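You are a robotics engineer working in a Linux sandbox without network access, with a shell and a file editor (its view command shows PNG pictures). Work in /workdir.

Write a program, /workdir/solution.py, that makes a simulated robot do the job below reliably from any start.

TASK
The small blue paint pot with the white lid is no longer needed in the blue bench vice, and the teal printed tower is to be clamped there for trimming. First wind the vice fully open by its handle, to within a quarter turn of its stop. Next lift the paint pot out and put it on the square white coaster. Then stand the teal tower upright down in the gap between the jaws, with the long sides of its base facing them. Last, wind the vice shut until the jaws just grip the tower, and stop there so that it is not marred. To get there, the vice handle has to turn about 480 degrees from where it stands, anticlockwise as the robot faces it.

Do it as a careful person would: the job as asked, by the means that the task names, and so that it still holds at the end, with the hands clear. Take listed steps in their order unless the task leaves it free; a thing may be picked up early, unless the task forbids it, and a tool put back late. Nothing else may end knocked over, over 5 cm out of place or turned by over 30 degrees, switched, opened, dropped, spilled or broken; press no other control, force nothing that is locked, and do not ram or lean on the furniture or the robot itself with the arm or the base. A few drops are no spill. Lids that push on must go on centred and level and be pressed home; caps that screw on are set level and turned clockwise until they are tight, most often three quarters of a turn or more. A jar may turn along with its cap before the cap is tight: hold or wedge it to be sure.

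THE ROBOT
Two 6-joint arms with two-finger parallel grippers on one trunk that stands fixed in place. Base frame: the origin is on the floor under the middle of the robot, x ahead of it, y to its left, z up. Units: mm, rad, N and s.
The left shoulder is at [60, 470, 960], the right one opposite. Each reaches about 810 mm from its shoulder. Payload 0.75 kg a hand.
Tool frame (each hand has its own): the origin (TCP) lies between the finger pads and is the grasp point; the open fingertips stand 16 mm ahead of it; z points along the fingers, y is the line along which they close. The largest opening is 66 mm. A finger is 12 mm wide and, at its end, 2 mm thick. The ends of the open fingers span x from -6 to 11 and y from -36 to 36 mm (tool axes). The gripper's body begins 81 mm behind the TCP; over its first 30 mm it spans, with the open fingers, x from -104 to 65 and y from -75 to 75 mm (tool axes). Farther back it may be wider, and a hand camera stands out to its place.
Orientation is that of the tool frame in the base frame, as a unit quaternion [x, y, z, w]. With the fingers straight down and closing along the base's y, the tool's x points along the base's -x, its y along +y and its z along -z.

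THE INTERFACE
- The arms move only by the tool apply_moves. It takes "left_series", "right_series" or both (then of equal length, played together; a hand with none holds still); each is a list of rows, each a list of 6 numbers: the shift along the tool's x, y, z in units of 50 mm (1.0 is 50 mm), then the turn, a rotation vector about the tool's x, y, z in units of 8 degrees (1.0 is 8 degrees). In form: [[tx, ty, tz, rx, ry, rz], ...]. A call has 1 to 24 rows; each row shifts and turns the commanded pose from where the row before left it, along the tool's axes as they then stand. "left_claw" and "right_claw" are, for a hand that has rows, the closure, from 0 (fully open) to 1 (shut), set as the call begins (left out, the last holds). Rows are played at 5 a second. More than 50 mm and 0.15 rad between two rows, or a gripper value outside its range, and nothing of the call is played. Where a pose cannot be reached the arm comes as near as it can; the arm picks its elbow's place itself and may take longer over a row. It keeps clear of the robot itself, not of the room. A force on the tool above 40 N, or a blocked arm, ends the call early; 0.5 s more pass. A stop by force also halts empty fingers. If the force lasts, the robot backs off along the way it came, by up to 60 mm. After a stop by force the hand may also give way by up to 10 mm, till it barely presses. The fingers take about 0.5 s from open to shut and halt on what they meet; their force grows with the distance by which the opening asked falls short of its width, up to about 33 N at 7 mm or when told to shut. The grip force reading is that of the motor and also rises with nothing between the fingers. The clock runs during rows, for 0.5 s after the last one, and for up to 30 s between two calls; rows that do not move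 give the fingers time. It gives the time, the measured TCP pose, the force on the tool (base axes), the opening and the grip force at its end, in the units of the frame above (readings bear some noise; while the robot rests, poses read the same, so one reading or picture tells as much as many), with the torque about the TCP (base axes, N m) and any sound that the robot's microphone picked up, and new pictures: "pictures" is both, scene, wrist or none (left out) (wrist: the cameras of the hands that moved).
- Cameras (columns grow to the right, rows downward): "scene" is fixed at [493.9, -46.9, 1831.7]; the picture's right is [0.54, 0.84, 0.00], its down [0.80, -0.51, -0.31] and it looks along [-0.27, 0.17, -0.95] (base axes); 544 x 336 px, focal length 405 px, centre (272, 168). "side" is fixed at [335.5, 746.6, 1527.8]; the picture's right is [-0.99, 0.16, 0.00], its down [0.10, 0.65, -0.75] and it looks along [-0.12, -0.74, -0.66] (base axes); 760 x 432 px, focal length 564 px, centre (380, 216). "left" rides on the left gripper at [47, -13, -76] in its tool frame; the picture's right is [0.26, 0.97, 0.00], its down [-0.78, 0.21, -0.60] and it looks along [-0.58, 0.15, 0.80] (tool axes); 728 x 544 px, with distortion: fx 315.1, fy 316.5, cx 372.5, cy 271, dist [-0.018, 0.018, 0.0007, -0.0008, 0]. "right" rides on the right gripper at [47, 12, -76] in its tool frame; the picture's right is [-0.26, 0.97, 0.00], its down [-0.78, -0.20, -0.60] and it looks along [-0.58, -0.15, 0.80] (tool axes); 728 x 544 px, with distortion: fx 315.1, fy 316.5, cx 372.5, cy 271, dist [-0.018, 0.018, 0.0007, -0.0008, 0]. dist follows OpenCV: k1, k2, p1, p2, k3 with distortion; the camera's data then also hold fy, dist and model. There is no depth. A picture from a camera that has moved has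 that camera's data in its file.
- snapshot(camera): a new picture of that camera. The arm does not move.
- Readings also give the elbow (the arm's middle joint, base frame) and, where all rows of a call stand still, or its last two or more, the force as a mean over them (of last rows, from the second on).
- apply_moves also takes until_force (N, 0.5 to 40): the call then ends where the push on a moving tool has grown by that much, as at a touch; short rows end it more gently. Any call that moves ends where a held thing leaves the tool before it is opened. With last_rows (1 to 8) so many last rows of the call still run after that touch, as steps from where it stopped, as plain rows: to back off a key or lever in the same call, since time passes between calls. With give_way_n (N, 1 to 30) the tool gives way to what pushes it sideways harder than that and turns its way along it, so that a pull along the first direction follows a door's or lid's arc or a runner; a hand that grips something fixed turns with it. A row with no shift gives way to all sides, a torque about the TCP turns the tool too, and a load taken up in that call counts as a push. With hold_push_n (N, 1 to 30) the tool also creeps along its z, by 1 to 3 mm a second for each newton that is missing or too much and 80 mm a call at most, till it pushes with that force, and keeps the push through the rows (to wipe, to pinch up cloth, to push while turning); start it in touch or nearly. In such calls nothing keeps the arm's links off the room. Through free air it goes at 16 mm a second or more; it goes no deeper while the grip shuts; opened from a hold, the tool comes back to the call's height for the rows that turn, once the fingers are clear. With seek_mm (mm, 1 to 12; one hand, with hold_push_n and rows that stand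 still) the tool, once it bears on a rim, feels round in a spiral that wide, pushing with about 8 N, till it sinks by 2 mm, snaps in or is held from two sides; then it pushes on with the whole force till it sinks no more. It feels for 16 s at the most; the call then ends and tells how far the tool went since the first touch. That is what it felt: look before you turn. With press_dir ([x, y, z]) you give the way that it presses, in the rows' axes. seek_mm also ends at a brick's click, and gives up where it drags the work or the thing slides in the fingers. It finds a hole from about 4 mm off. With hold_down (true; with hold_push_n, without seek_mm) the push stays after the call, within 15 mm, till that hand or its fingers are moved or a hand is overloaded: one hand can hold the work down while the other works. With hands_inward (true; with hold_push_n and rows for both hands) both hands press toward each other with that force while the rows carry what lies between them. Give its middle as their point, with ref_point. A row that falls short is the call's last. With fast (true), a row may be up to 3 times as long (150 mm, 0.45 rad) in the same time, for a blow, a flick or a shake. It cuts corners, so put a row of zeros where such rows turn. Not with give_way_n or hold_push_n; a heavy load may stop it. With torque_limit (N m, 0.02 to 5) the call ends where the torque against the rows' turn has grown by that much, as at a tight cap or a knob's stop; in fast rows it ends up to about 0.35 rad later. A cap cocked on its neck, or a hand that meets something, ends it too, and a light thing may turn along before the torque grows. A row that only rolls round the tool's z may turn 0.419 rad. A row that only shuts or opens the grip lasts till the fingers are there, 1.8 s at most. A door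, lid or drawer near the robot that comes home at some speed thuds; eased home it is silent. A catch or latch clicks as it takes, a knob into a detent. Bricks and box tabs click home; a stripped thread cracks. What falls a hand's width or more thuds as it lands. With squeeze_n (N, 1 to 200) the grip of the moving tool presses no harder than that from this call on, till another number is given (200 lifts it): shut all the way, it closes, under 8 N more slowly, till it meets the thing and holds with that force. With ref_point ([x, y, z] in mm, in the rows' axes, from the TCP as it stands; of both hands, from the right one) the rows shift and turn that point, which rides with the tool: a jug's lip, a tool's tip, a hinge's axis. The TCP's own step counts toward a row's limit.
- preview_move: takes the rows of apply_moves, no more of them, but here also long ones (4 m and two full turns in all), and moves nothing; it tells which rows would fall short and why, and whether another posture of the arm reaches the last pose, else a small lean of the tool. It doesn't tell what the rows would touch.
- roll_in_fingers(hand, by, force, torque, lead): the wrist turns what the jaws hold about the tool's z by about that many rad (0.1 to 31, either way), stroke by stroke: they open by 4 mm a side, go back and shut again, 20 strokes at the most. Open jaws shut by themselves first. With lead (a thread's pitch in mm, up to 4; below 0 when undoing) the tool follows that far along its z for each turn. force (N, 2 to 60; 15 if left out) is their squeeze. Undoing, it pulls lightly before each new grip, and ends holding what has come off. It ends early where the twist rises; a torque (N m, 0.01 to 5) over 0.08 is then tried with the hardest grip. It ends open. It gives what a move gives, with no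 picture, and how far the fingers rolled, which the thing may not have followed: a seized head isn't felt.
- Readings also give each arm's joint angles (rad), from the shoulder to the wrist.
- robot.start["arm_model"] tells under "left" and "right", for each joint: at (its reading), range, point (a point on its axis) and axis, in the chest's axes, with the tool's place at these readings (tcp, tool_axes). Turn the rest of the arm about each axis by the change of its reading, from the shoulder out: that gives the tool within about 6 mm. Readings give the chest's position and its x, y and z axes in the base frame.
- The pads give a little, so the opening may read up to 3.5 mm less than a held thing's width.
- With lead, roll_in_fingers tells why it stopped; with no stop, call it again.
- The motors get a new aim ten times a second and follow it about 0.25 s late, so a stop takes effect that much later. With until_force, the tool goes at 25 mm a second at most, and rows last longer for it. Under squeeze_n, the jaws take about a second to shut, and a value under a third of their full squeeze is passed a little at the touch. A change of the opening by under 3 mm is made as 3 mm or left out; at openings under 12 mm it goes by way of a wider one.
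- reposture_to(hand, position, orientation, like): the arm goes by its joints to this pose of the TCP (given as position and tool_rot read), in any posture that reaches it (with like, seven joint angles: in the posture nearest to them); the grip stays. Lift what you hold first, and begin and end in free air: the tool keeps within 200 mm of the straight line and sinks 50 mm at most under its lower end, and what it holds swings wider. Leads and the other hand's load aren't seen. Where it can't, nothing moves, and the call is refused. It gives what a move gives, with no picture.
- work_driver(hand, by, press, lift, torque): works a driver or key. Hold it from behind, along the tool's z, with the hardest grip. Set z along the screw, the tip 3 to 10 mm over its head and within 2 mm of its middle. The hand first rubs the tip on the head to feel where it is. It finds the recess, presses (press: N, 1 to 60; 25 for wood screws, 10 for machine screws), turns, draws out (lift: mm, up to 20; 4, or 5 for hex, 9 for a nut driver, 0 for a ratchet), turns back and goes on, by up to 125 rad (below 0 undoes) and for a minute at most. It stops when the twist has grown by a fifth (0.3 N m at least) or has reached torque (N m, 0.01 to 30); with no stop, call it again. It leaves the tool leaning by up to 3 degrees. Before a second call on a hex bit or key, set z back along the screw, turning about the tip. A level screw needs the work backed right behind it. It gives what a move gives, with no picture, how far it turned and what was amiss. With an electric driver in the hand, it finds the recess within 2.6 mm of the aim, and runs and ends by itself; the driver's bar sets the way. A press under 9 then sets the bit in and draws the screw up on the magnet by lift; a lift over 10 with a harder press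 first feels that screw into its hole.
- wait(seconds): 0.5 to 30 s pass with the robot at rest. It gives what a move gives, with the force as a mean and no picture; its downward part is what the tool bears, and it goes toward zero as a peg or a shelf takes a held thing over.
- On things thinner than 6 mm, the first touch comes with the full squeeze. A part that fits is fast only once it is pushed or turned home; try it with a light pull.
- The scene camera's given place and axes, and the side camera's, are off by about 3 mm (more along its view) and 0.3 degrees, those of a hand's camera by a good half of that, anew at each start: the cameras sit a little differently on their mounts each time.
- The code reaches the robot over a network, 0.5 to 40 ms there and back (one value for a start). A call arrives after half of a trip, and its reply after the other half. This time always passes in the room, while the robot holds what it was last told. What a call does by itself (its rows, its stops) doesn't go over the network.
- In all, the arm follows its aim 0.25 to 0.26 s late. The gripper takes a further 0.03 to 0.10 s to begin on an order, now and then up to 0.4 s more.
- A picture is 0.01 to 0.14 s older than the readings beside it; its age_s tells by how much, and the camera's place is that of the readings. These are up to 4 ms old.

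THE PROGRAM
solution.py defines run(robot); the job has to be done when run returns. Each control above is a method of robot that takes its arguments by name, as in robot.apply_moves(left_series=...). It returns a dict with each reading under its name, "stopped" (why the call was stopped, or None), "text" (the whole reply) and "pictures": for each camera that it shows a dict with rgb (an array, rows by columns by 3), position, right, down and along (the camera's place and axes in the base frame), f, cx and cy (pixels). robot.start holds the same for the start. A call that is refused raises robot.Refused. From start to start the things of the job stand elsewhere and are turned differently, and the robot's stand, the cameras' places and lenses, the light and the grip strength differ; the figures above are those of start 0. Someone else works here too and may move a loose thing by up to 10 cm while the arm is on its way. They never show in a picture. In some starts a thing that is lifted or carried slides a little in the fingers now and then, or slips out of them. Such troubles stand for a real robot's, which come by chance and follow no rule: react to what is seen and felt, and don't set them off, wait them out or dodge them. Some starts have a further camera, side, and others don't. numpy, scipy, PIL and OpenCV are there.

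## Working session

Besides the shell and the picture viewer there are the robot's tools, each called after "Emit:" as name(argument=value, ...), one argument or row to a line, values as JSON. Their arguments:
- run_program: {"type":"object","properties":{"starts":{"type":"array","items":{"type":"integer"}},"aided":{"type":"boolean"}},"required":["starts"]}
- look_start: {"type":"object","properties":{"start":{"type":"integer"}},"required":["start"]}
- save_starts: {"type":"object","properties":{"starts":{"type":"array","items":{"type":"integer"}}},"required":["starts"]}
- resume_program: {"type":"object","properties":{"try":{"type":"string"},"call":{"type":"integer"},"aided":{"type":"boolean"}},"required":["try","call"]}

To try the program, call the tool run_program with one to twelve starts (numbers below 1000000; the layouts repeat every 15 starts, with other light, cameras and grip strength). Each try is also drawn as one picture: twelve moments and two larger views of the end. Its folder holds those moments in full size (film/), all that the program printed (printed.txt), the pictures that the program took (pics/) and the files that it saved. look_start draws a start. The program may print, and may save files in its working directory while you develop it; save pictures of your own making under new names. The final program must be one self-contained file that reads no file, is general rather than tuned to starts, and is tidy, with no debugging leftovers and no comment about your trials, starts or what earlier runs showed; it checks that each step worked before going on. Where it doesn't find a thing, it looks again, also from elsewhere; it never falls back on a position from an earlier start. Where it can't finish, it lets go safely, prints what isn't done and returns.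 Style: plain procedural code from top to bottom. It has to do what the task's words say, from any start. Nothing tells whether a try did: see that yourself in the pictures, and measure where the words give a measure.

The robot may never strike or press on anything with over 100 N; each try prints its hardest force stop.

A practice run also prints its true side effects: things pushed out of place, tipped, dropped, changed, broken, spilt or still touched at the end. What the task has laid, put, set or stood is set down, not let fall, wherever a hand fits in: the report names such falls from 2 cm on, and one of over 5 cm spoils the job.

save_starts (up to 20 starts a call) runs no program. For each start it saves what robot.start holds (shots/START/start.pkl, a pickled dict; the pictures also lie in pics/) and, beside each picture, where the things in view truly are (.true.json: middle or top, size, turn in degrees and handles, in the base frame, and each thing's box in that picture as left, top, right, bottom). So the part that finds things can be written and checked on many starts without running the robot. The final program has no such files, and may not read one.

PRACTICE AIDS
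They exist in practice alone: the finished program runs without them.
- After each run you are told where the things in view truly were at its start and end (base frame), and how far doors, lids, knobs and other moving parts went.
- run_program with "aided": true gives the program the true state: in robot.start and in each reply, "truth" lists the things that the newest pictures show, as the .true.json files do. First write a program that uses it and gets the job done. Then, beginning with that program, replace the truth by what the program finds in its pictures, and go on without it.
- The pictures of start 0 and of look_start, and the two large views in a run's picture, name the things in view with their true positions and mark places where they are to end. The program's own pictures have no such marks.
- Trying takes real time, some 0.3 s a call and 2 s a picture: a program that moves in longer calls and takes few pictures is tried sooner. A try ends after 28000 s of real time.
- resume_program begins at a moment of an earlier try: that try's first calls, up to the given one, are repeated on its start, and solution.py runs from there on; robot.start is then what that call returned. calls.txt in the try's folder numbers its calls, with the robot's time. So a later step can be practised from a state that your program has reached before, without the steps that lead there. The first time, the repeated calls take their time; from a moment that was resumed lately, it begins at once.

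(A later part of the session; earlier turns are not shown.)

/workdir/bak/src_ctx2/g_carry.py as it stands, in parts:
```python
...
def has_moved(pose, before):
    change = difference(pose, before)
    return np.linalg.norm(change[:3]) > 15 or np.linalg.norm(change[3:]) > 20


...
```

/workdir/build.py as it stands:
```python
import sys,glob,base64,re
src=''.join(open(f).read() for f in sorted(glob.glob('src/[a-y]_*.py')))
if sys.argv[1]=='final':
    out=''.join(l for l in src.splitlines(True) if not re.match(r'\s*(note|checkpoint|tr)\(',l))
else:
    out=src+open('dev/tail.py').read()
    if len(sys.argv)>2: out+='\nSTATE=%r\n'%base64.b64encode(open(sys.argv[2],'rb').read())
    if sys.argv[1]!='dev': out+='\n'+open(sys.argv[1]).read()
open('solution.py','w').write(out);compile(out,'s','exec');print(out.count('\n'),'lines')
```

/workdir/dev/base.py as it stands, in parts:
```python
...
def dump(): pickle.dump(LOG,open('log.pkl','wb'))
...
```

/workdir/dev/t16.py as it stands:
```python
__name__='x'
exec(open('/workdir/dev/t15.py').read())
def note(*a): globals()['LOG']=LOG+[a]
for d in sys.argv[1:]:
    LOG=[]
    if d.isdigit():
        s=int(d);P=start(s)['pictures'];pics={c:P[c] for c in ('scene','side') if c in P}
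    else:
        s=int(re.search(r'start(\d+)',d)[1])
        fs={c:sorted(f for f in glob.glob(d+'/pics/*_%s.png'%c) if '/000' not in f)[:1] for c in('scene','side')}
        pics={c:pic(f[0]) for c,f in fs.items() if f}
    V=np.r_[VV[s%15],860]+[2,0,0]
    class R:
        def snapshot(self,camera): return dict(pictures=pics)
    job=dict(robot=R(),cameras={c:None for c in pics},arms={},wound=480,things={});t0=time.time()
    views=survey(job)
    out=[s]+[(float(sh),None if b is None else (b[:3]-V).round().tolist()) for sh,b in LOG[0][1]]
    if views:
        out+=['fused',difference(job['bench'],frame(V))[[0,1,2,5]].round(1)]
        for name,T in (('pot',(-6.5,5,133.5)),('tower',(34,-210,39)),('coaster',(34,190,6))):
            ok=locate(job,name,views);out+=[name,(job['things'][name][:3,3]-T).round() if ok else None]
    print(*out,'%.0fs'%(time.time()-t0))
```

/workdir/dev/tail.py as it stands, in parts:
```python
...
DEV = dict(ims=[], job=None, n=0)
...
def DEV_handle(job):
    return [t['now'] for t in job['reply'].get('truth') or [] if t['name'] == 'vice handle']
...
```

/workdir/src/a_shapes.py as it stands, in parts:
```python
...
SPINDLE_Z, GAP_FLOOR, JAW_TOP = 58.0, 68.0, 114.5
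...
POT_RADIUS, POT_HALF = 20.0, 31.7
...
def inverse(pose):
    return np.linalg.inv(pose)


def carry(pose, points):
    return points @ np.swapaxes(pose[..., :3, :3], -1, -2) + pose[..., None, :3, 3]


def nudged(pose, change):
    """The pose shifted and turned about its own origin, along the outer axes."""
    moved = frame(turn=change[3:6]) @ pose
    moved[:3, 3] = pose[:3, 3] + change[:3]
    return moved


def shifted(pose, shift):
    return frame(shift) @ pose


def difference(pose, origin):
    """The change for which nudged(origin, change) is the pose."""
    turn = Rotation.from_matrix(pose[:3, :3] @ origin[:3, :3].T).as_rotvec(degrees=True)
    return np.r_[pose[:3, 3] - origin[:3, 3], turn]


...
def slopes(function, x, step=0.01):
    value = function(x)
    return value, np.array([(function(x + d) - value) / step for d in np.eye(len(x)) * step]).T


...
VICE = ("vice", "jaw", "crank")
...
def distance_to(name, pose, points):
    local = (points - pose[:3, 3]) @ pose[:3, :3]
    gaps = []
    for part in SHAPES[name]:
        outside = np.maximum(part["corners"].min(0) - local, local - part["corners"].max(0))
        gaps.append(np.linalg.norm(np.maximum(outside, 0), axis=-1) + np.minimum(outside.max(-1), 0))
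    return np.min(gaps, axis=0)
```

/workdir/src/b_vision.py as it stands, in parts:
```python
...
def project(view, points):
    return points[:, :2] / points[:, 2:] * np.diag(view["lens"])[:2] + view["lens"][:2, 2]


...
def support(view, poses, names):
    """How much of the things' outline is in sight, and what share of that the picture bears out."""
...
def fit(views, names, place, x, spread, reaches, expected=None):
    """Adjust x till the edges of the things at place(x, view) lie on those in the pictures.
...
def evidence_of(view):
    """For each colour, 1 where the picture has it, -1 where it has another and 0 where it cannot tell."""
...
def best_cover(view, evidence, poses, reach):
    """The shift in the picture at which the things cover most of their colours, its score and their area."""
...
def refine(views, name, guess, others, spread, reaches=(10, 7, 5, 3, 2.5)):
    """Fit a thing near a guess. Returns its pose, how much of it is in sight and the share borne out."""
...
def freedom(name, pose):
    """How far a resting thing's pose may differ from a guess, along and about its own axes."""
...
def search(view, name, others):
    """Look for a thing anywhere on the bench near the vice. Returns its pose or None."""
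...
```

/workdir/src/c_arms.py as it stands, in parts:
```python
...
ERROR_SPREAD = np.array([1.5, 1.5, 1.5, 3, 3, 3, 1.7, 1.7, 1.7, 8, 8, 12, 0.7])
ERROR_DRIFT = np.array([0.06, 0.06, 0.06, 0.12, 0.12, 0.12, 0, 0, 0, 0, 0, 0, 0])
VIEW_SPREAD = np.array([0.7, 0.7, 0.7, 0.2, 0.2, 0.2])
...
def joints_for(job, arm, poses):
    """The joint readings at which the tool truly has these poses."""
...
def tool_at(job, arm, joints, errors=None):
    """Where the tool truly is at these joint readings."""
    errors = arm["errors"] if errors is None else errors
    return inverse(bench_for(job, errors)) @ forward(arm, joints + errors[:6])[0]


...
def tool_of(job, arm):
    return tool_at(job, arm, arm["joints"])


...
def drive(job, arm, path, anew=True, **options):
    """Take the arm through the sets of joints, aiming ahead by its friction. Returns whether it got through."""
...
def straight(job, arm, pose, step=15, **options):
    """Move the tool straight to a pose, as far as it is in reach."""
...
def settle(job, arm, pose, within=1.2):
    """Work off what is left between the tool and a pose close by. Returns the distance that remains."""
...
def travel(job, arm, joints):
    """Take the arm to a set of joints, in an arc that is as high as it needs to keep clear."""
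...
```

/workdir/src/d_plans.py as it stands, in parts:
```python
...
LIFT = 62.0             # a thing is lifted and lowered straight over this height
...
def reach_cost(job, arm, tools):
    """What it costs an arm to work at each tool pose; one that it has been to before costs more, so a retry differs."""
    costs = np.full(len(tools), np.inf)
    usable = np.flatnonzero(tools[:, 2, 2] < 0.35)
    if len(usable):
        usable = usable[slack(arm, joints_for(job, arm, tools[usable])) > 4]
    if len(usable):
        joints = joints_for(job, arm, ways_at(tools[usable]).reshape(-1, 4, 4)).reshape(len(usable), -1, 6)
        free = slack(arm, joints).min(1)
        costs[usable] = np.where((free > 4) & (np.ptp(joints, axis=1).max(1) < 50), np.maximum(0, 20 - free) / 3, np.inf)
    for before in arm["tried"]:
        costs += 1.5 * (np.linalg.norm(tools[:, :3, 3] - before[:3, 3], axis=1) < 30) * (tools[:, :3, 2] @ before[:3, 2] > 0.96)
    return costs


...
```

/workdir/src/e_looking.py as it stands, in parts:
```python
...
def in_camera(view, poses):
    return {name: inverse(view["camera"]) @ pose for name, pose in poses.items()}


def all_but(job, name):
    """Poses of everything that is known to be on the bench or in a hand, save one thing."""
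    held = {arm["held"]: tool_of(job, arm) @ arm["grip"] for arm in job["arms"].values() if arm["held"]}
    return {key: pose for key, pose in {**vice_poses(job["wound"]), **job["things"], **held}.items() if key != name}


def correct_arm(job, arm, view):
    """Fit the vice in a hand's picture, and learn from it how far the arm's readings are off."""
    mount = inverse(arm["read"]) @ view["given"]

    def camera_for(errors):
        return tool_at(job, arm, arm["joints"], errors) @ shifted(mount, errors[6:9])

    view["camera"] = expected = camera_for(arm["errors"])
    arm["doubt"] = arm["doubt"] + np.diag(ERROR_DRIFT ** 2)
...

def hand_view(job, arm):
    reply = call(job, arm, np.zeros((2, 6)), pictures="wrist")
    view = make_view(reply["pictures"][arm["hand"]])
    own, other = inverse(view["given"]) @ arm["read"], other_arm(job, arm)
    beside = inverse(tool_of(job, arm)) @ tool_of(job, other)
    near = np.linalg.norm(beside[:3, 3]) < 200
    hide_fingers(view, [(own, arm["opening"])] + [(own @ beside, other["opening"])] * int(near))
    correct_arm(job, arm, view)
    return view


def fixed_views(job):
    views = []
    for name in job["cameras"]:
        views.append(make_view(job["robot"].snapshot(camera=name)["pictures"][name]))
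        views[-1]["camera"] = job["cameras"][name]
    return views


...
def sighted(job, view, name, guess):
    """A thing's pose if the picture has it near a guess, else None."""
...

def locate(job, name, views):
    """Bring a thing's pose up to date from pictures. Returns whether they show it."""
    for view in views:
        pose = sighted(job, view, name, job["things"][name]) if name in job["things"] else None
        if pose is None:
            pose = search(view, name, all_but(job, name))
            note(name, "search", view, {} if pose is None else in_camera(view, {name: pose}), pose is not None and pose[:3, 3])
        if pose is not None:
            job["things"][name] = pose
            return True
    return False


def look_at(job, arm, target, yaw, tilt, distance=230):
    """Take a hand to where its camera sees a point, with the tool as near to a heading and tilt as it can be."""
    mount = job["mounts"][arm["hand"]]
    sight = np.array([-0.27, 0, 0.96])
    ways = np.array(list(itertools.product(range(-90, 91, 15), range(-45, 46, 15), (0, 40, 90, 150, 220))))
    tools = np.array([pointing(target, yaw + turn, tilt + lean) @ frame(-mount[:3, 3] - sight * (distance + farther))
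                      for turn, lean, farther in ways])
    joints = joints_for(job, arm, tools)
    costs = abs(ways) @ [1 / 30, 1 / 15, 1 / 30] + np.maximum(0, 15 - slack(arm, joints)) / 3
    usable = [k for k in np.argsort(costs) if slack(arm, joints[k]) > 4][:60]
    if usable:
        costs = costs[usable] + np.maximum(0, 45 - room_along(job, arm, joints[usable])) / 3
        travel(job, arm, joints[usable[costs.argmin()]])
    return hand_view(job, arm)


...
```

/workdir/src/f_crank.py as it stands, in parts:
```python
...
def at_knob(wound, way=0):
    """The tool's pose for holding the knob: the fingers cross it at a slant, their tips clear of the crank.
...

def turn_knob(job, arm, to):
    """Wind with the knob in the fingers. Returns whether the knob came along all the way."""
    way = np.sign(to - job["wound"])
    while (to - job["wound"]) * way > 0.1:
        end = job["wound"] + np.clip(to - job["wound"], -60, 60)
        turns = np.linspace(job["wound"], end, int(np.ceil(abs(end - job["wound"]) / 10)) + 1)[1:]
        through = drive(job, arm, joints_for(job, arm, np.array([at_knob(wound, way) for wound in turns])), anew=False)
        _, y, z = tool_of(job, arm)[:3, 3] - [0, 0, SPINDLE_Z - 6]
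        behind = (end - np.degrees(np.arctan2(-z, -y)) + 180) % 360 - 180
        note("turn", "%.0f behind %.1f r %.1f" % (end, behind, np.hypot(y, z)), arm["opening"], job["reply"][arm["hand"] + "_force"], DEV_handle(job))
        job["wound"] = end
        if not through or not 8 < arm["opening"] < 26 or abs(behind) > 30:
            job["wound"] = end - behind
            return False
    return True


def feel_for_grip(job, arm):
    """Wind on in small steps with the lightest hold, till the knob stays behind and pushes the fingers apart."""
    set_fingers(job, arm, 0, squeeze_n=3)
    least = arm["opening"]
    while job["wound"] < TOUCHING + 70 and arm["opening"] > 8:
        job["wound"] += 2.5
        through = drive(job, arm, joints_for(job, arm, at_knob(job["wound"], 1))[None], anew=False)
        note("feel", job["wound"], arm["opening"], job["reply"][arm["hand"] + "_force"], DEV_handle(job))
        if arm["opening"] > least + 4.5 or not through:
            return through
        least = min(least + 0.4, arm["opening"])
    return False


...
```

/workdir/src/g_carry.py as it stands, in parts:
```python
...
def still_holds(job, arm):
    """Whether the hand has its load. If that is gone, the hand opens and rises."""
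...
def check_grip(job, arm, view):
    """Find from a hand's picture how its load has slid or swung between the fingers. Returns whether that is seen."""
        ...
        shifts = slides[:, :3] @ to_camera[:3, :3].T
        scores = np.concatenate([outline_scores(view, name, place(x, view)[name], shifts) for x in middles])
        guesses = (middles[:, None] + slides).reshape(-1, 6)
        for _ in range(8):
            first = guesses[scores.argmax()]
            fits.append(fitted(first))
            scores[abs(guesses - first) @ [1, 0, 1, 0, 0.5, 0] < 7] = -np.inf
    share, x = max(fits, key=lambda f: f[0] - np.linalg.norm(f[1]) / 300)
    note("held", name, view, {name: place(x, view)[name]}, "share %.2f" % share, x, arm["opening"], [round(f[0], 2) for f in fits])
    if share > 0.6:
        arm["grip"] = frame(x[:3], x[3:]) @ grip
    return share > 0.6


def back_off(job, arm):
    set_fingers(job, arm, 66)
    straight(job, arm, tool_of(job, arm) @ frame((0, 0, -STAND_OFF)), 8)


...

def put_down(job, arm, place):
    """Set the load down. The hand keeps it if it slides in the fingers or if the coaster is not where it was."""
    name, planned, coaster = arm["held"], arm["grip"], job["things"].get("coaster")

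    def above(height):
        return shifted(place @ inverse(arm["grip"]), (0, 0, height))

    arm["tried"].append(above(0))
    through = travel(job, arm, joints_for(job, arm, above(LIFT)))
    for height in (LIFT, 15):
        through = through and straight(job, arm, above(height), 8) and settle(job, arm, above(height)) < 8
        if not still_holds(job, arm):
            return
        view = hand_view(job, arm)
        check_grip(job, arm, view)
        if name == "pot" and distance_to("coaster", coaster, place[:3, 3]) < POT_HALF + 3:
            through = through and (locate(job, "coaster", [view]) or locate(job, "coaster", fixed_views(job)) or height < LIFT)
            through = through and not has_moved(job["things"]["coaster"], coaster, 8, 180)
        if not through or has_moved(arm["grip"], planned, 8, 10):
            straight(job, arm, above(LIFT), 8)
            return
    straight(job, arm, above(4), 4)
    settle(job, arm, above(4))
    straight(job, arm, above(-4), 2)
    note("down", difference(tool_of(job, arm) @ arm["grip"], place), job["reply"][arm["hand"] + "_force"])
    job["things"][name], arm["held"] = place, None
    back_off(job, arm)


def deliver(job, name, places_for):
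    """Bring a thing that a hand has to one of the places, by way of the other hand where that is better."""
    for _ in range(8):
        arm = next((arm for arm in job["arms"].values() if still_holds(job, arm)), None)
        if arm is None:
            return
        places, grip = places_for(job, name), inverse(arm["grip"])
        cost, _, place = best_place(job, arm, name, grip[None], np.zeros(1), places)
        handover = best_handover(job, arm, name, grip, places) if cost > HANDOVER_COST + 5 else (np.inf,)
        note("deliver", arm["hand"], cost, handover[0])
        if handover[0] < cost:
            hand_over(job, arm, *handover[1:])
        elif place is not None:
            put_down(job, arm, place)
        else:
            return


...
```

```bash
cd /workdir && python3 - <<'EOF'
p='src/e_looking.py';s=open(p).read()
a=s.index('def correct_arm');b=s.index('def hand_view')
s=s[:a]+'''def fit_camera(view, scene, expected, spread):
    """Fit the vice in a picture. Returns the camera's offset from its expected pose, its information and the support."""
    def place(x, _):
        return {name: inverse(nudged(expected, x)) @ pose for name, pose in scene.items()}

    def vice_pixel(x):
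        return project(view, carry(place(x, view)["vice"], np.array([[0.0, 0, 70]])))[0]

    _, pixel_slopes = slopes(vice_pixel, np.zeros(6))
    pixel_spread = pixel_slopes @ spread @ pixel_slopes.T
    reach = int(np.clip(3.5 * np.sqrt(pixel_spread.diagonal().max()), 4, 70))
    poses = {name: pose for name, pose in place(np.zeros(6), view).items() if name in VICE}
    shift, _, _ = best_cover(view, {"blue": evidence_of(view)["blue"]}, poses, reach)
    first = spread @ pixel_slopes.T @ np.linalg.solve(pixel_spread + 9 * np.eye(2), shift)
    reaches = [r for r in (14, 14, 10, 10) if r < reach] + [7, 5, 3, 2.5]
    x, information = fit([view], ("vice", "jaw"), place, first, spread, reaches)
    seen, share = support(view, place(x, view), ("vice", "jaw"))
    note("vice", "", view, place(x, view), "seen %.0f share %.2f" % (seen, share), x, "reach", reach)
    return x, information, share * min(1, seen / 50)


def correct_arm(job, arm, view):
    """Learn from the vice in a hand's picture how far the arm's readings are off; doubt them more if it fits badly."""
    mount, scene = inverse(arm["read"]) @ view["given"], all_but(job, None)

    def camera_for(errors):
        return tool_at(job, arm, arm["joints"], errors) @ shifted(mount, errors[6:9])

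    view["camera"] = expected = camera_for(arm["errors"])
    arm["doubt"] = arm["doubt"] + np.diag(ERROR_DRIFT ** 2)
    if support(view, in_camera(view, scene), ("vice", "jaw"))[0] < 40:
        return
    _, effect = slopes(lambda errors: difference(camera_for(errors), expected), arm["errors"])
    errors, needed = arm["errors"], 0.6
    for doubt in (arm["doubt"], arm["doubt"] + np.diag(0.3 * ERROR_SPREAD) ** 2):
        spread = effect @ doubt @ effect.T + np.diag(VIEW_SPREAD ** 2)
        x, information, share = fit_camera(view, scene, expected, spread)
        if share > needed:
            gain = doubt @ effect.T @ inverse(spread)
            arm["errors"] = errors + gain @ x
            arm["doubt"] = doubt - gain @ (spread - inverse(inverse(spread) + information)) @ gain.T
            view["camera"] = nudged(expected, x)
        needed = max(0.7, share + 0.08)
        if share > 0.75:
            break
    arm["sights"] += arm["errors"] is not errors


'''+s[b:]
a=s.index('def locate');b=s.index('def look_at')
s=s[:a]+'''def seen_at(job, name, views):
    """Where the pictures show a thing, or None."""
    found, others = [], all_but(job, name)
    for view in views:
        pose = sighted(job, view, name, job["things"][name]) if name in job["things"] else None
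        if pose is None:
            pose = search(view, name, others)
            note(name, "search", view, {} if pose is None else in_camera(view, {name: pose}), pose is not None and pose[:3, 3])
        if pose is not None:
            found.append(pose)
    if len(found) > 1:
        fits = [refine(views, name, pose, others, freedom(name, pose), (5, 3, 2.5)) for pose in found]
        return max(fits, key=lambda f: f[1] * (f[2] - 0.4))[0]
    return found[0] if found else None


def locate(job, name, views):
    """Bring a thing's pose up to date from pictures. Returns whether they show it."""
    pose = seen_at(job, name, views)
    if pose is not None:
        job["things"][name] = pose
    return pose is not None


'''+s[b:]
open(p,'w').write(s)

p='src/g_carry.py';s=open(p).read()
a=s.index('def put_down');b=s.index('def deliver')
s=s[:a]+'''def coaster_moved(job, view):
    """Whether a hand's picture, or else a fixed camera, shows the coaster well away from where it was."""
    pose = seen_at(job, "coaster", [view])
    if pose is None:
        pose = seen_at(job, "coaster", fixed_views(job))
    if pose is None or not has_moved(pose, job["things"]["coaster"], 12, 180):
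        return False
    job["things"]["coaster"] = pose
    return True


def put_down(job, arm, place):
    """Set the load down. The hand keeps it if it slides in the fingers or if the coaster is not where it was."""
    name, planned = arm["held"], arm["grip"]
    on_coaster = name == "pot" and distance_to("coaster", job["things"]["coaster"], place[:3, 3]) < POT_HALF + 3

    def above(height):
        return shifted(place @ inverse(arm["grip"]), (0, 0, height))

    arm["tried"].append(above(0))
    through = travel(job, arm, joints_for(job, arm, above(LIFT)))
    for height in (LIFT, 15):
        through = through and straight(job, arm, above(height), 8) and settle(job, arm, above(height)) < 8
        if not still_holds(job, arm):
            return
        view = hand_view(job, arm)
        check_grip(job, arm, view)
        if not through or has_moved(arm["grip"], planned, 8, 10) or (on_coaster and coaster_moved(job, view)):
            straight(job, arm, above(LIFT), 8)
            return
    straight(job, arm, above(4), 4)
    settle(job, arm, above(4))
    straight(job, arm, above(-4), 2)
    note("down", difference(tool_of(job, arm) @ arm["grip"], place), job["reply"][arm["hand"] + "_force"])
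    job["things"][name], arm["held"] = place, None
    back_off(job, arm)


'''+s[b:]
s=s.replace("[round(f[0], 2) for f in fits]","len(fits)")
open(p,'w').write(s)

p='src/d_plans.py';s=open(p).read()
s=s.replace('''        costs[usable] = np.where((free > 4) & (np.ptp(joints, axis=1).max(1) < 50), np.maximum(0, 20 - free) / 3, np.inf)
''','''        strain = np.maximum(0, 20 - free) / 3 + np.maximum(0, 30 - joints[:, :, 2].min(1)) / 1.5
        costs[usable] = np.where((free > 4) & (np.ptp(joints, axis=1).max(1) < 50), strain, np.inf)
''')
open(p,'w').write(s)

p='src/f_crank.py';s=open(p).read()
a=s.index('def turn_knob');b=s.index('def feel_for_grip')
s=s[:a]+'''def turn_knob(job, arm, to):
    """Wind with the knob in the fingers. Returns whether the knob came along all the way."""
    way, through = np.sign(to - job["wound"]), True
    while (to - job["wound"]) * way > 0.1:
        start, end = job["wound"], job["wound"] + np.clip(to - job["wound"], -60, 60)
        turns = np.linspace(start, end, int(np.ceil(abs(end - start) / 10)) + 1)[1:]
        path = joints_for(job, arm, np.array([at_knob(wound, way) for wound in turns]))
        through = drive(job, arm, path, anew=not through)
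        _, y, z = tool_of(job, arm)[:3, 3] - [0, 0, SPINDLE_Z - 6]
        behind = (end - np.degrees(np.arctan2(-z, -y)) + 180) % 360 - 180
        note("turn", "%.0f behind %.1f r %.1f" % (end, behind, np.hypot(y, z)), arm["opening"], job["reply"][arm["hand"] + "_force"], DEV_handle(job))
        followed = through and abs(behind) < 30
        job["wound"] = end if followed else end - behind
        slipped = "left the tool" in (job["reply"]["stopped"] or "") and (job["wound"] - start) * way > 5
        if not (followed or slipped) or not 8 < arm["opening"] < 26:
            job["wound"] = end - behind
            return False
    return True


'''+s[b:]
open(p,'w').write(s)
EOF
cat >> dev/tail.py <<'EOF'
_hand_view = hand_view
def hand_view(job, arm):
    before = pickle.dumps({k: v for k, v in job.items() if k not in ('robot', 'reply')})
    n = DEV['n']; note('view', arm['hand'], arm['joints'])
    view = _hand_view(job, arm)
    pickle.dump(dict(job=before, hand=arm['hand'], reply={k: v for k, v in job['reply'].items() if k != 'pictures'}), open('view%03d_%05d.pkl' % (n, job['reply']['clock'] * 10), 'wb'))
    return view
EOF
cat dev/t6.py | head -30; python3 dev/t16.py 100 101 105 108 111 114 116 117 | cut -c70-; python3 dev/t6.py tower 0 2 3 4 5 6 10 11 13 14 | cut -c1-200
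```

```text
__name__='x'
exec(open('/workdir/dev/t5.py').read())
def desc(job,arm,t):
    return '%s p%s z%s x%s q%s room %.0f'%(arm['hand'],t[:3,3].round(),t[:3,2].round(2),t[:3,0].round(2),joints_for(job,arm,t).round(),room_for(job,carry(t,hand_points(66)),[name]))
def gd(g): return 'h %.0f beta %.0f'%(g[2,3],np.degrees(np.arctan2(-g[2,0],-g[2,2])))
for s in map(int,sys.argv[2:]):
    job=mkjob(s);job['wound']=30
    job['things']=dict(pot=frame((-6.5,5,133.5),(0,71,0)),tower=frame((34,-210,39)),coaster=frame((34,190,6)))
    for name in('pot','tower'):
        t0=time.time();P=goal_places(job,name)
        c,arm,g=best_pick(job,name,P)
        if g is None: print(s,job['bench'][:2,3],name,'none');break
        d=best_place(job,arm,name,g[None],np.zeros(1),P)
        print(s,job['bench'][:2,3],name,'%.1f'%c,arm['hand'],gd(g),'%.1fs'%(time.time()-t0),'direct %.1f'%d[0])
        if sys.argv[1]==name:print('    ',desc(job,arm,job['things'][name]@g))
        if d[0]>HANDOVER_COST+2:
            t0=time.time();c,m,g2=best_handover(job,arm,name,g,P);print('   handover %.1f %.1fs'%(c,time.time()-t0))
            if m is not None:
                o=other_arm(job,arm);d=best_place(job,o,name,g2[None],np.zeros(1),P)
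                print('     ',desc(job,arm,m@g),'\n     ',desc(job,o,m@g2),gd(g2),'hands',hands_cost(g,g2[None]),'\n     ',desc(job,o,d[2]@g2))
        job['things'][name]=P[0]
2.3 -1.6 -0.2] pot [ 19.   0. -16.] tower [-1.  2.  0.] coaster [-1.  2.  1.] 5s
0.5 -0.9 -0. ] pot [ 1. -1. -1.] tower [ 1. -0.  0.] coaster [-0. -0.  1.] 4s
.7 -0.9 -0. ] pot [ 1. -0. -0.] tower [ 0. -0. -1.] coaster [-0.  1. -1.] 4s
-7.2 -1.1 -0.1] pot [  3. -12. -10.] tower [ 0. -2. -0.] coaster [ 1.  1. -0.] 5s
 2.9 0.1] pot [ 0. -0. -0.] tower [-0.  0. -0.] coaster [ 1.  1. -1.] 5s
1 -3.   0.2] pot None tower [-1. -2.  0.] coaster [ 1.  1. -0.] 5s
  4.9 -10.    0.4] pot [ 1.  1. -0.] tower [-1. -1. -0.] coaster [ 2.  1. -1.] 4s
1.4 -1.1 -0.1] pot [1. 0. 1.] tower [ 1. -0. -0.] coaster [0. 1. 1.] 4s
0 [394.  70.] pot 8.9 left h 25 beta 70 1.4s direct 1.3
0 [394.  70.] tower 5.1 right h 29 beta 65 0.3s direct 2.7
     right p[  34. -210.   68.] z[ 0.91  0.   -0.42] x[-0.42  0.   -0.91] q[ 60. -58. 102. -90.  52. 127.] room 43
2 [494. -80.] pot 11.3 right h -11 beta 110 3.4s direct inf
   handover 11.3 2.4s
      right p[-20.  -0. 200.] z[ 0.1   0.86 -0.5 ] x[ 0.83 -0.35 -0.43] q[  29.  -59.   71.   61.   53. -142.] room 45 
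      left p[-46.  26. 208.] z[ 0.37 -0.73 -0.58] x[0.85 0.01 0.53] q[-50. -51.  54. -18.  35. 153.] room 60 h 27 beta 30 hands [0.7] 
      left p[ 34. 192.  64.] z[-0.   -0.5  -0.87] x[ 0.    0.87 -0.5 ] q[-29. -39.  49. -28.  67.  69.] room 33
2 [494. -80.] tower 0.0 right h 29 beta 35 0.2s direct 0.0
     right p[  34. -210.   68.] z[ 0.57  0.   -0.82] x[-0.82  0.   -0.57] q[ 27. -64.  93. -29.  33.  47.] room 49
3 [444. -80.] pot 11.2 right h -11 beta 110 4.8s direct inf
   handover 11.2 4.0s
      right p[-20. 120. 200.] z[-0.07  0.86 -0.5 ] x[-0.46 -0.47 -0.75] q[ 42. -47.  52.  57.  56. -44.] room 58 
      left p[ -6. 150. 219.] z[ 0.08 -0.73 -0.68] x[-0.97 -0.21  0.11] q[-35. -62.  66. -40.  58. -37.] room 47 h 27 beta 30 hands [0.7] 
      left p[ 34. 192.  64.] z[-0.   -0.5  -0.87] x[ 0.    0.87 -0.5 ] q[-32. -48.  65. -30.  59.  71.] room 33
3 [444. -80.] tower 0.1 right h 29 beta 35 0.2s direct 0.0
     right p[  34. -210.   68.] z[ 0.57  0.   -0.82] x[-0.82  0.   -0.57] q[ 31. -71. 103. -34.  32.  56.] room 49
4 [494.  20.] pot 15.1 right h -12 beta 130 5.2s direct inf
   handover 10.5 5.2s
      right p[-20.   0. 200.] z[ 0.    0.87 -0.5 ] x[-0.5  -0.43 -0.75] q[ 37. -44.  46.  55.  57. -41.] room 54 
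      left p[ -7.  35. 209.] z[ 0.19 -0.77 -0.61] x[-0.82 -0.46  0.33] q[-34. -56.  61. -44.  51. -54.] room 60 h 26 beta 40 hands [0.] 
      left p[ 34. 192.  64.] z[ 0.17 -0.62 -0.77] x[-0.2   0.74 -0.64] q[-17. -53.  78. -45.  50.  83.] room 39
4 [494.  20.] tower 2.2 right h 29 beta 60 0.3s direct 0.5
     right p[  34. -210.   68.] z[ 0.87  0.   -0.5 ] x[-0.5   0.   -0.87] q[ 44. -56.  94. -90.  37. 115.] room 50
5 [344.  20.] pot 8.9 left h 25 beta 70 1.6s direct 1.3
5 [344.  20.] tower 0.0 right h 29 beta 35 0.3s direct 0.0
     right p[  34. -210.   68.] z[ 0.57  0.   -0.82] x[-0.82  0.   -0.57] q[ 54. -72. 105. -42.  44.  82.] room 49
6 [444.  70.] pot 12.2 left h 25 beta 80 1.4s direct 2.1
6 [444.  70.] tower 10.3 right h 29 beta 55 0.6s direct 8.2
     right p[  34. -220.   68.] z[ 0.    0.82 -0.57] x[-0.   -0.57 -0.82] q[  21.  -51.   83.   66.   57. -108.] room 20
10 [394.  20.] pot 11.0 right h -12 beta 120 8.1s direct inf
   handover 10.6 6.4s
      right p[-20.  60. 200.] z[ 0.66  0.56 -0.5 ] x[-0.65  0.1  -0.75] q[ 67. -54.  64. -47.  33.  86.] room 54 
      left p[ 13.  70. 214.] z[-0.29 -0.75 -0.59] x[-0.92  0.38 -0.03] q[-29. -57.  62. -54.  81.   1.] room 66 h 26 beta 50 hands [0.] 
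      left p[ 34. 192.  64.] z[-0.   -0.77 -0.64] x[ 0.    0.64 -0.77] q[-16. -62.  99. -62.  57. 112.] room 20
10 [394.  20.] tower 0.2 right h 29 beta 40 0.3s direct 0.0
     right p[  34. -210.   68.] z[ 0.64  0.   -0.77] x[-0.77  0.   -0.64] q[ 49. -68. 100. -49.  40.  84.] room 49
11 [344.  70.] pot 4.1 left h 25 beta 80 1.4s direct 2.1
11 [344.  70.] tower 2.2 right h 29 beta 60 0.4s direct 0.5
     right p[  34. -210.   68.] z[ 0.87  0.   -0.5 ] x[-0.5   0.   -0.87] q[ 66. -63. 105. -81.  53. 123.] room 50
13 [494. -30.] pot 11.0 right h -12 beta 120 4.1s direct inf
   handover 10.6 3.4s
      right p[-20.   0. 200.] z[ 0.05  0.86 -0.5 ] x[-0.52 -0.4  -0.75] q[ 33. -52.  60.  59.  54. -48.] room 54 
      left p[ -5.  31. 214.] z[ 0.34 -0.73 -0.59] x[-0.91 -0.41 -0.03] q[-42. -53.  56. -30.  40. -50.] room 61 h 26 beta 50 hands [0.] 
      left p[ 34. 192.  64.] z[-0.   -0.77 -0.64] x[ 0.    0.64 -0.77] q[-18. -44.  68. -56.  61.  98.] room 20
13 [494. -30.] tower 0.2 right h 29 beta 40 0.3s direct 0.0
     right p[  34. -210.   68.] z[ 0.64  0.   -0.77] x[-0.77  0.   -0.64] q[ 34. -61.  90. -41.  33.  64.] room 49
14 [444. -30.] pot 11.2 right h -11 beta 110 5.7s direct inf
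   handover 11.2 4.0s
      right p[-20.  60. 200.] z[-0.06  0.86 -0.5 ] x[-0.47 -0.47 -0.75] q[ 41. -49.  55.  57.  55. -45.] room 54 
      left p[ -6.  90. 219.] z[ 0.08 -0.73 -0.68] x[-0.97 -0.2   0.11] q[-36. -61.  63. -40.  59. -38.] room 80 h 27 beta 30 hands [0.7] 
      left p[ 34. 192.  64.] z[-0.   -0.5  -0.87] x[ 0.    0.87 -0.5 ] q[-27. -52.  73. -31.  59.  77.] room 33
14 [444. -30.] tower 0.0 right h 29 beta 35 0.3s direct 0.0
     right p[  34. -210.   68.] z[ 0.57  0.   -0.82] x[-0.82  0.   -0.57] q[ 37. -67.  97. -36.  36.  62.] room 49
```

```bash
cd /workdir && python3 build.py dev && cat > sm.py <<'EOF'
import sys,glob,re
# one-line-per-event summary of the unusual things in runs
for d in sorted(sum([glob.glob(f'runs/{a}*') for a in sys.argv[1:]],[])):
    L=open(d+'/log.txt').read().splitlines();print('==',d,open(d+'/printed.txt').read().strip()[-100:])
    ev=[];sh=[]
    for l in L:
        t=l[:6].strip();b=l[7:]
        if b.startswith('STOP'): ev.append(t+' STOP '+('left-tool' if 'left the tool' in b else 'force' if 'force on' in b else b[5:70]))
        elif b.startswith(('pick','deliver','lost','checkpoint')): ev.append(t+' '+b.replace('checkpoint','CP'))
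        elif b.startswith('knob'): ev.append(t+' knob')
        elif 'search' in b and 'False' not in b and float(t)>20: ev.append(t+' '+b.split(' ',1)[1])
        elif ' held ' in b:
            m=re.search(r'share (\S+) \[(.*?)\]',b);x=[float(v) for v in m[2].split()]
            if float(m[1])<=.6 or max(map(abs,x[:3]))>4 or abs(x[4])>6: ev.append(t+' HELD %s %s'%(m[1],[x[0],x[2],x[4]]))
        elif ' vice ' in b: sh.append(float(re.search(r'share (\S+)',b)[1]))
        elif ' crank ' in b and float(b.split()[-1])<=25: ev.append(t+' CRANK?'+b.split()[-1])
    print('  ','; '.join(ev));print('   vice fits %d, <0.6: %d, median %.2f'%(len(sh),sum(s<.6 for s in sh),sorted(sh)[len(sh)//2] if sh else 0))
EOF
python3 sm.py 017 | cut -c1-900
```

```text
1540 lines
== runs/017_start10 Done.
   46.0 knob; 68.9 CP open; 78.9 pot search [ -6.8   5.3 133. ]; 78.9 pick pot 0 11.3 left; 101.0 deliver left 2.1 inf; 112.0 deliver left 4.9 inf; 115.9 coaster search [ 44.8 190.7   5.9]; 146.4 CP pot; 153.4 pick tower 0 0.2 right; 172.8 deliver right 0.0 inf; 211.1 CP tower; 229.5 knob; 315.7 CP pot
   vice fits 26, <0.6: 3, median 0.74
== runs/017_start13 Done.
   47.4 knob; 71.1 CP open; 88.1 pick pot 0 19.2 right; 117.3 deliver right inf 17.6; 157.5 deliver left 0.0 inf; 194.9 CP pot; 202.8 pick tower 0 1.8 right; 222.6 deliver right 1.5 inf; 261.8 CP tower; 283.1 knob; 285.3 STOP left-tool; 315.8 knob; 406.2 CP pot
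   vice fits 36, <0.6: 3, median 0.83
== runs/017_start21 Not done: wind the vice shut on the tower; see that the pot is still on the coaster
   44.5 CRANK?-28; 58.7 CRANK?2; 70.3 knob; 95.0 CRANK?-7; 101.3 CP open; 109.4 pot search [-10.    2.4 130.9]; 109.4 pick pot 0 4.1 left; 128.0 deliver left 1.7 inf; 141.4 deliver left 1.5 inf; 159.8 HELD 0.55 [-0.1, 0.4, 0.9]; 192.1 CP pot; 220.3 tower search [  36.6 -211.2   37.1]; 220.3 pick tower 0 10.3 right; 243.5 HELD 0.94 [-0.3, -4.8, -1.3]; 243.5 deliver right 9.6 inf; 283.4 CP tower; 289.9 CRANK?-8; 296.4 CRANK?18; 304.4 CRANK?-7
   vice fits 34, <0.6: 13, median 0.68
== runs/017_start3 Done.
   50.5 knob; 73.9 CP open; 98.8 pot search [-14.4   2.9 131.9]; 98.8 pick pot 0 7.0 right; 119.5 deliver right 4.0 inf; 124.3 STOP force; 127.0 deliver right 5.8 inf; 138.2 deliver right 7.1 inf; 143.5 STOP force; 173.0 CP pot; 180.7 pick tower 0 0.2 right; 196.1 deliver right 0.0 inf; 230.8 CP tower; 252.9 knob; 254.7 STOP left-tool; 286.5 knob; 319.1 STOP left-tool; 352.6 knob; 354.5 STOP left-tool; 387.2 knob; 444.4 CP pot
   vice fits 40, <0.6: 3, median 0.81
== runs/017_start4 Done.
   51.9 knob; 74.7 CP open; 84.4 pick pot 0 12.7 left; 101.1 deliver left 2.1 inf; 136.9 CP pot; 144.7 pick tower 0 2.2 right; 166.5 deliver right 1.9 inf; 205.0 CP tower; 229.4 knob; 242.2 STOP left-tool; 277.4 knob; 353.8 CP pot
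   vice fits 29, <0.6: 3, median 0.80
== runs/017_start7 Done.
   48.1 knob; 51.9 STOP left-tool; 73.8 knob; 94.3 CP open; 104.3 pot search [-13.    4.5 130.3]; 104.3 pick pot 0 3.5 left; 124.4 deliver left 1.3 inf; 167.0 CP pot; 173.7 pick tower 0 0.0 right; 194.1 deliver right 0.0 inf; 235.8 CP tower; 254.0 knob; 299.2 STOP left-tool; 332.0 knob; 375.7 CP pot
   vice fits 32, <0.6: 3, median 0.78
```

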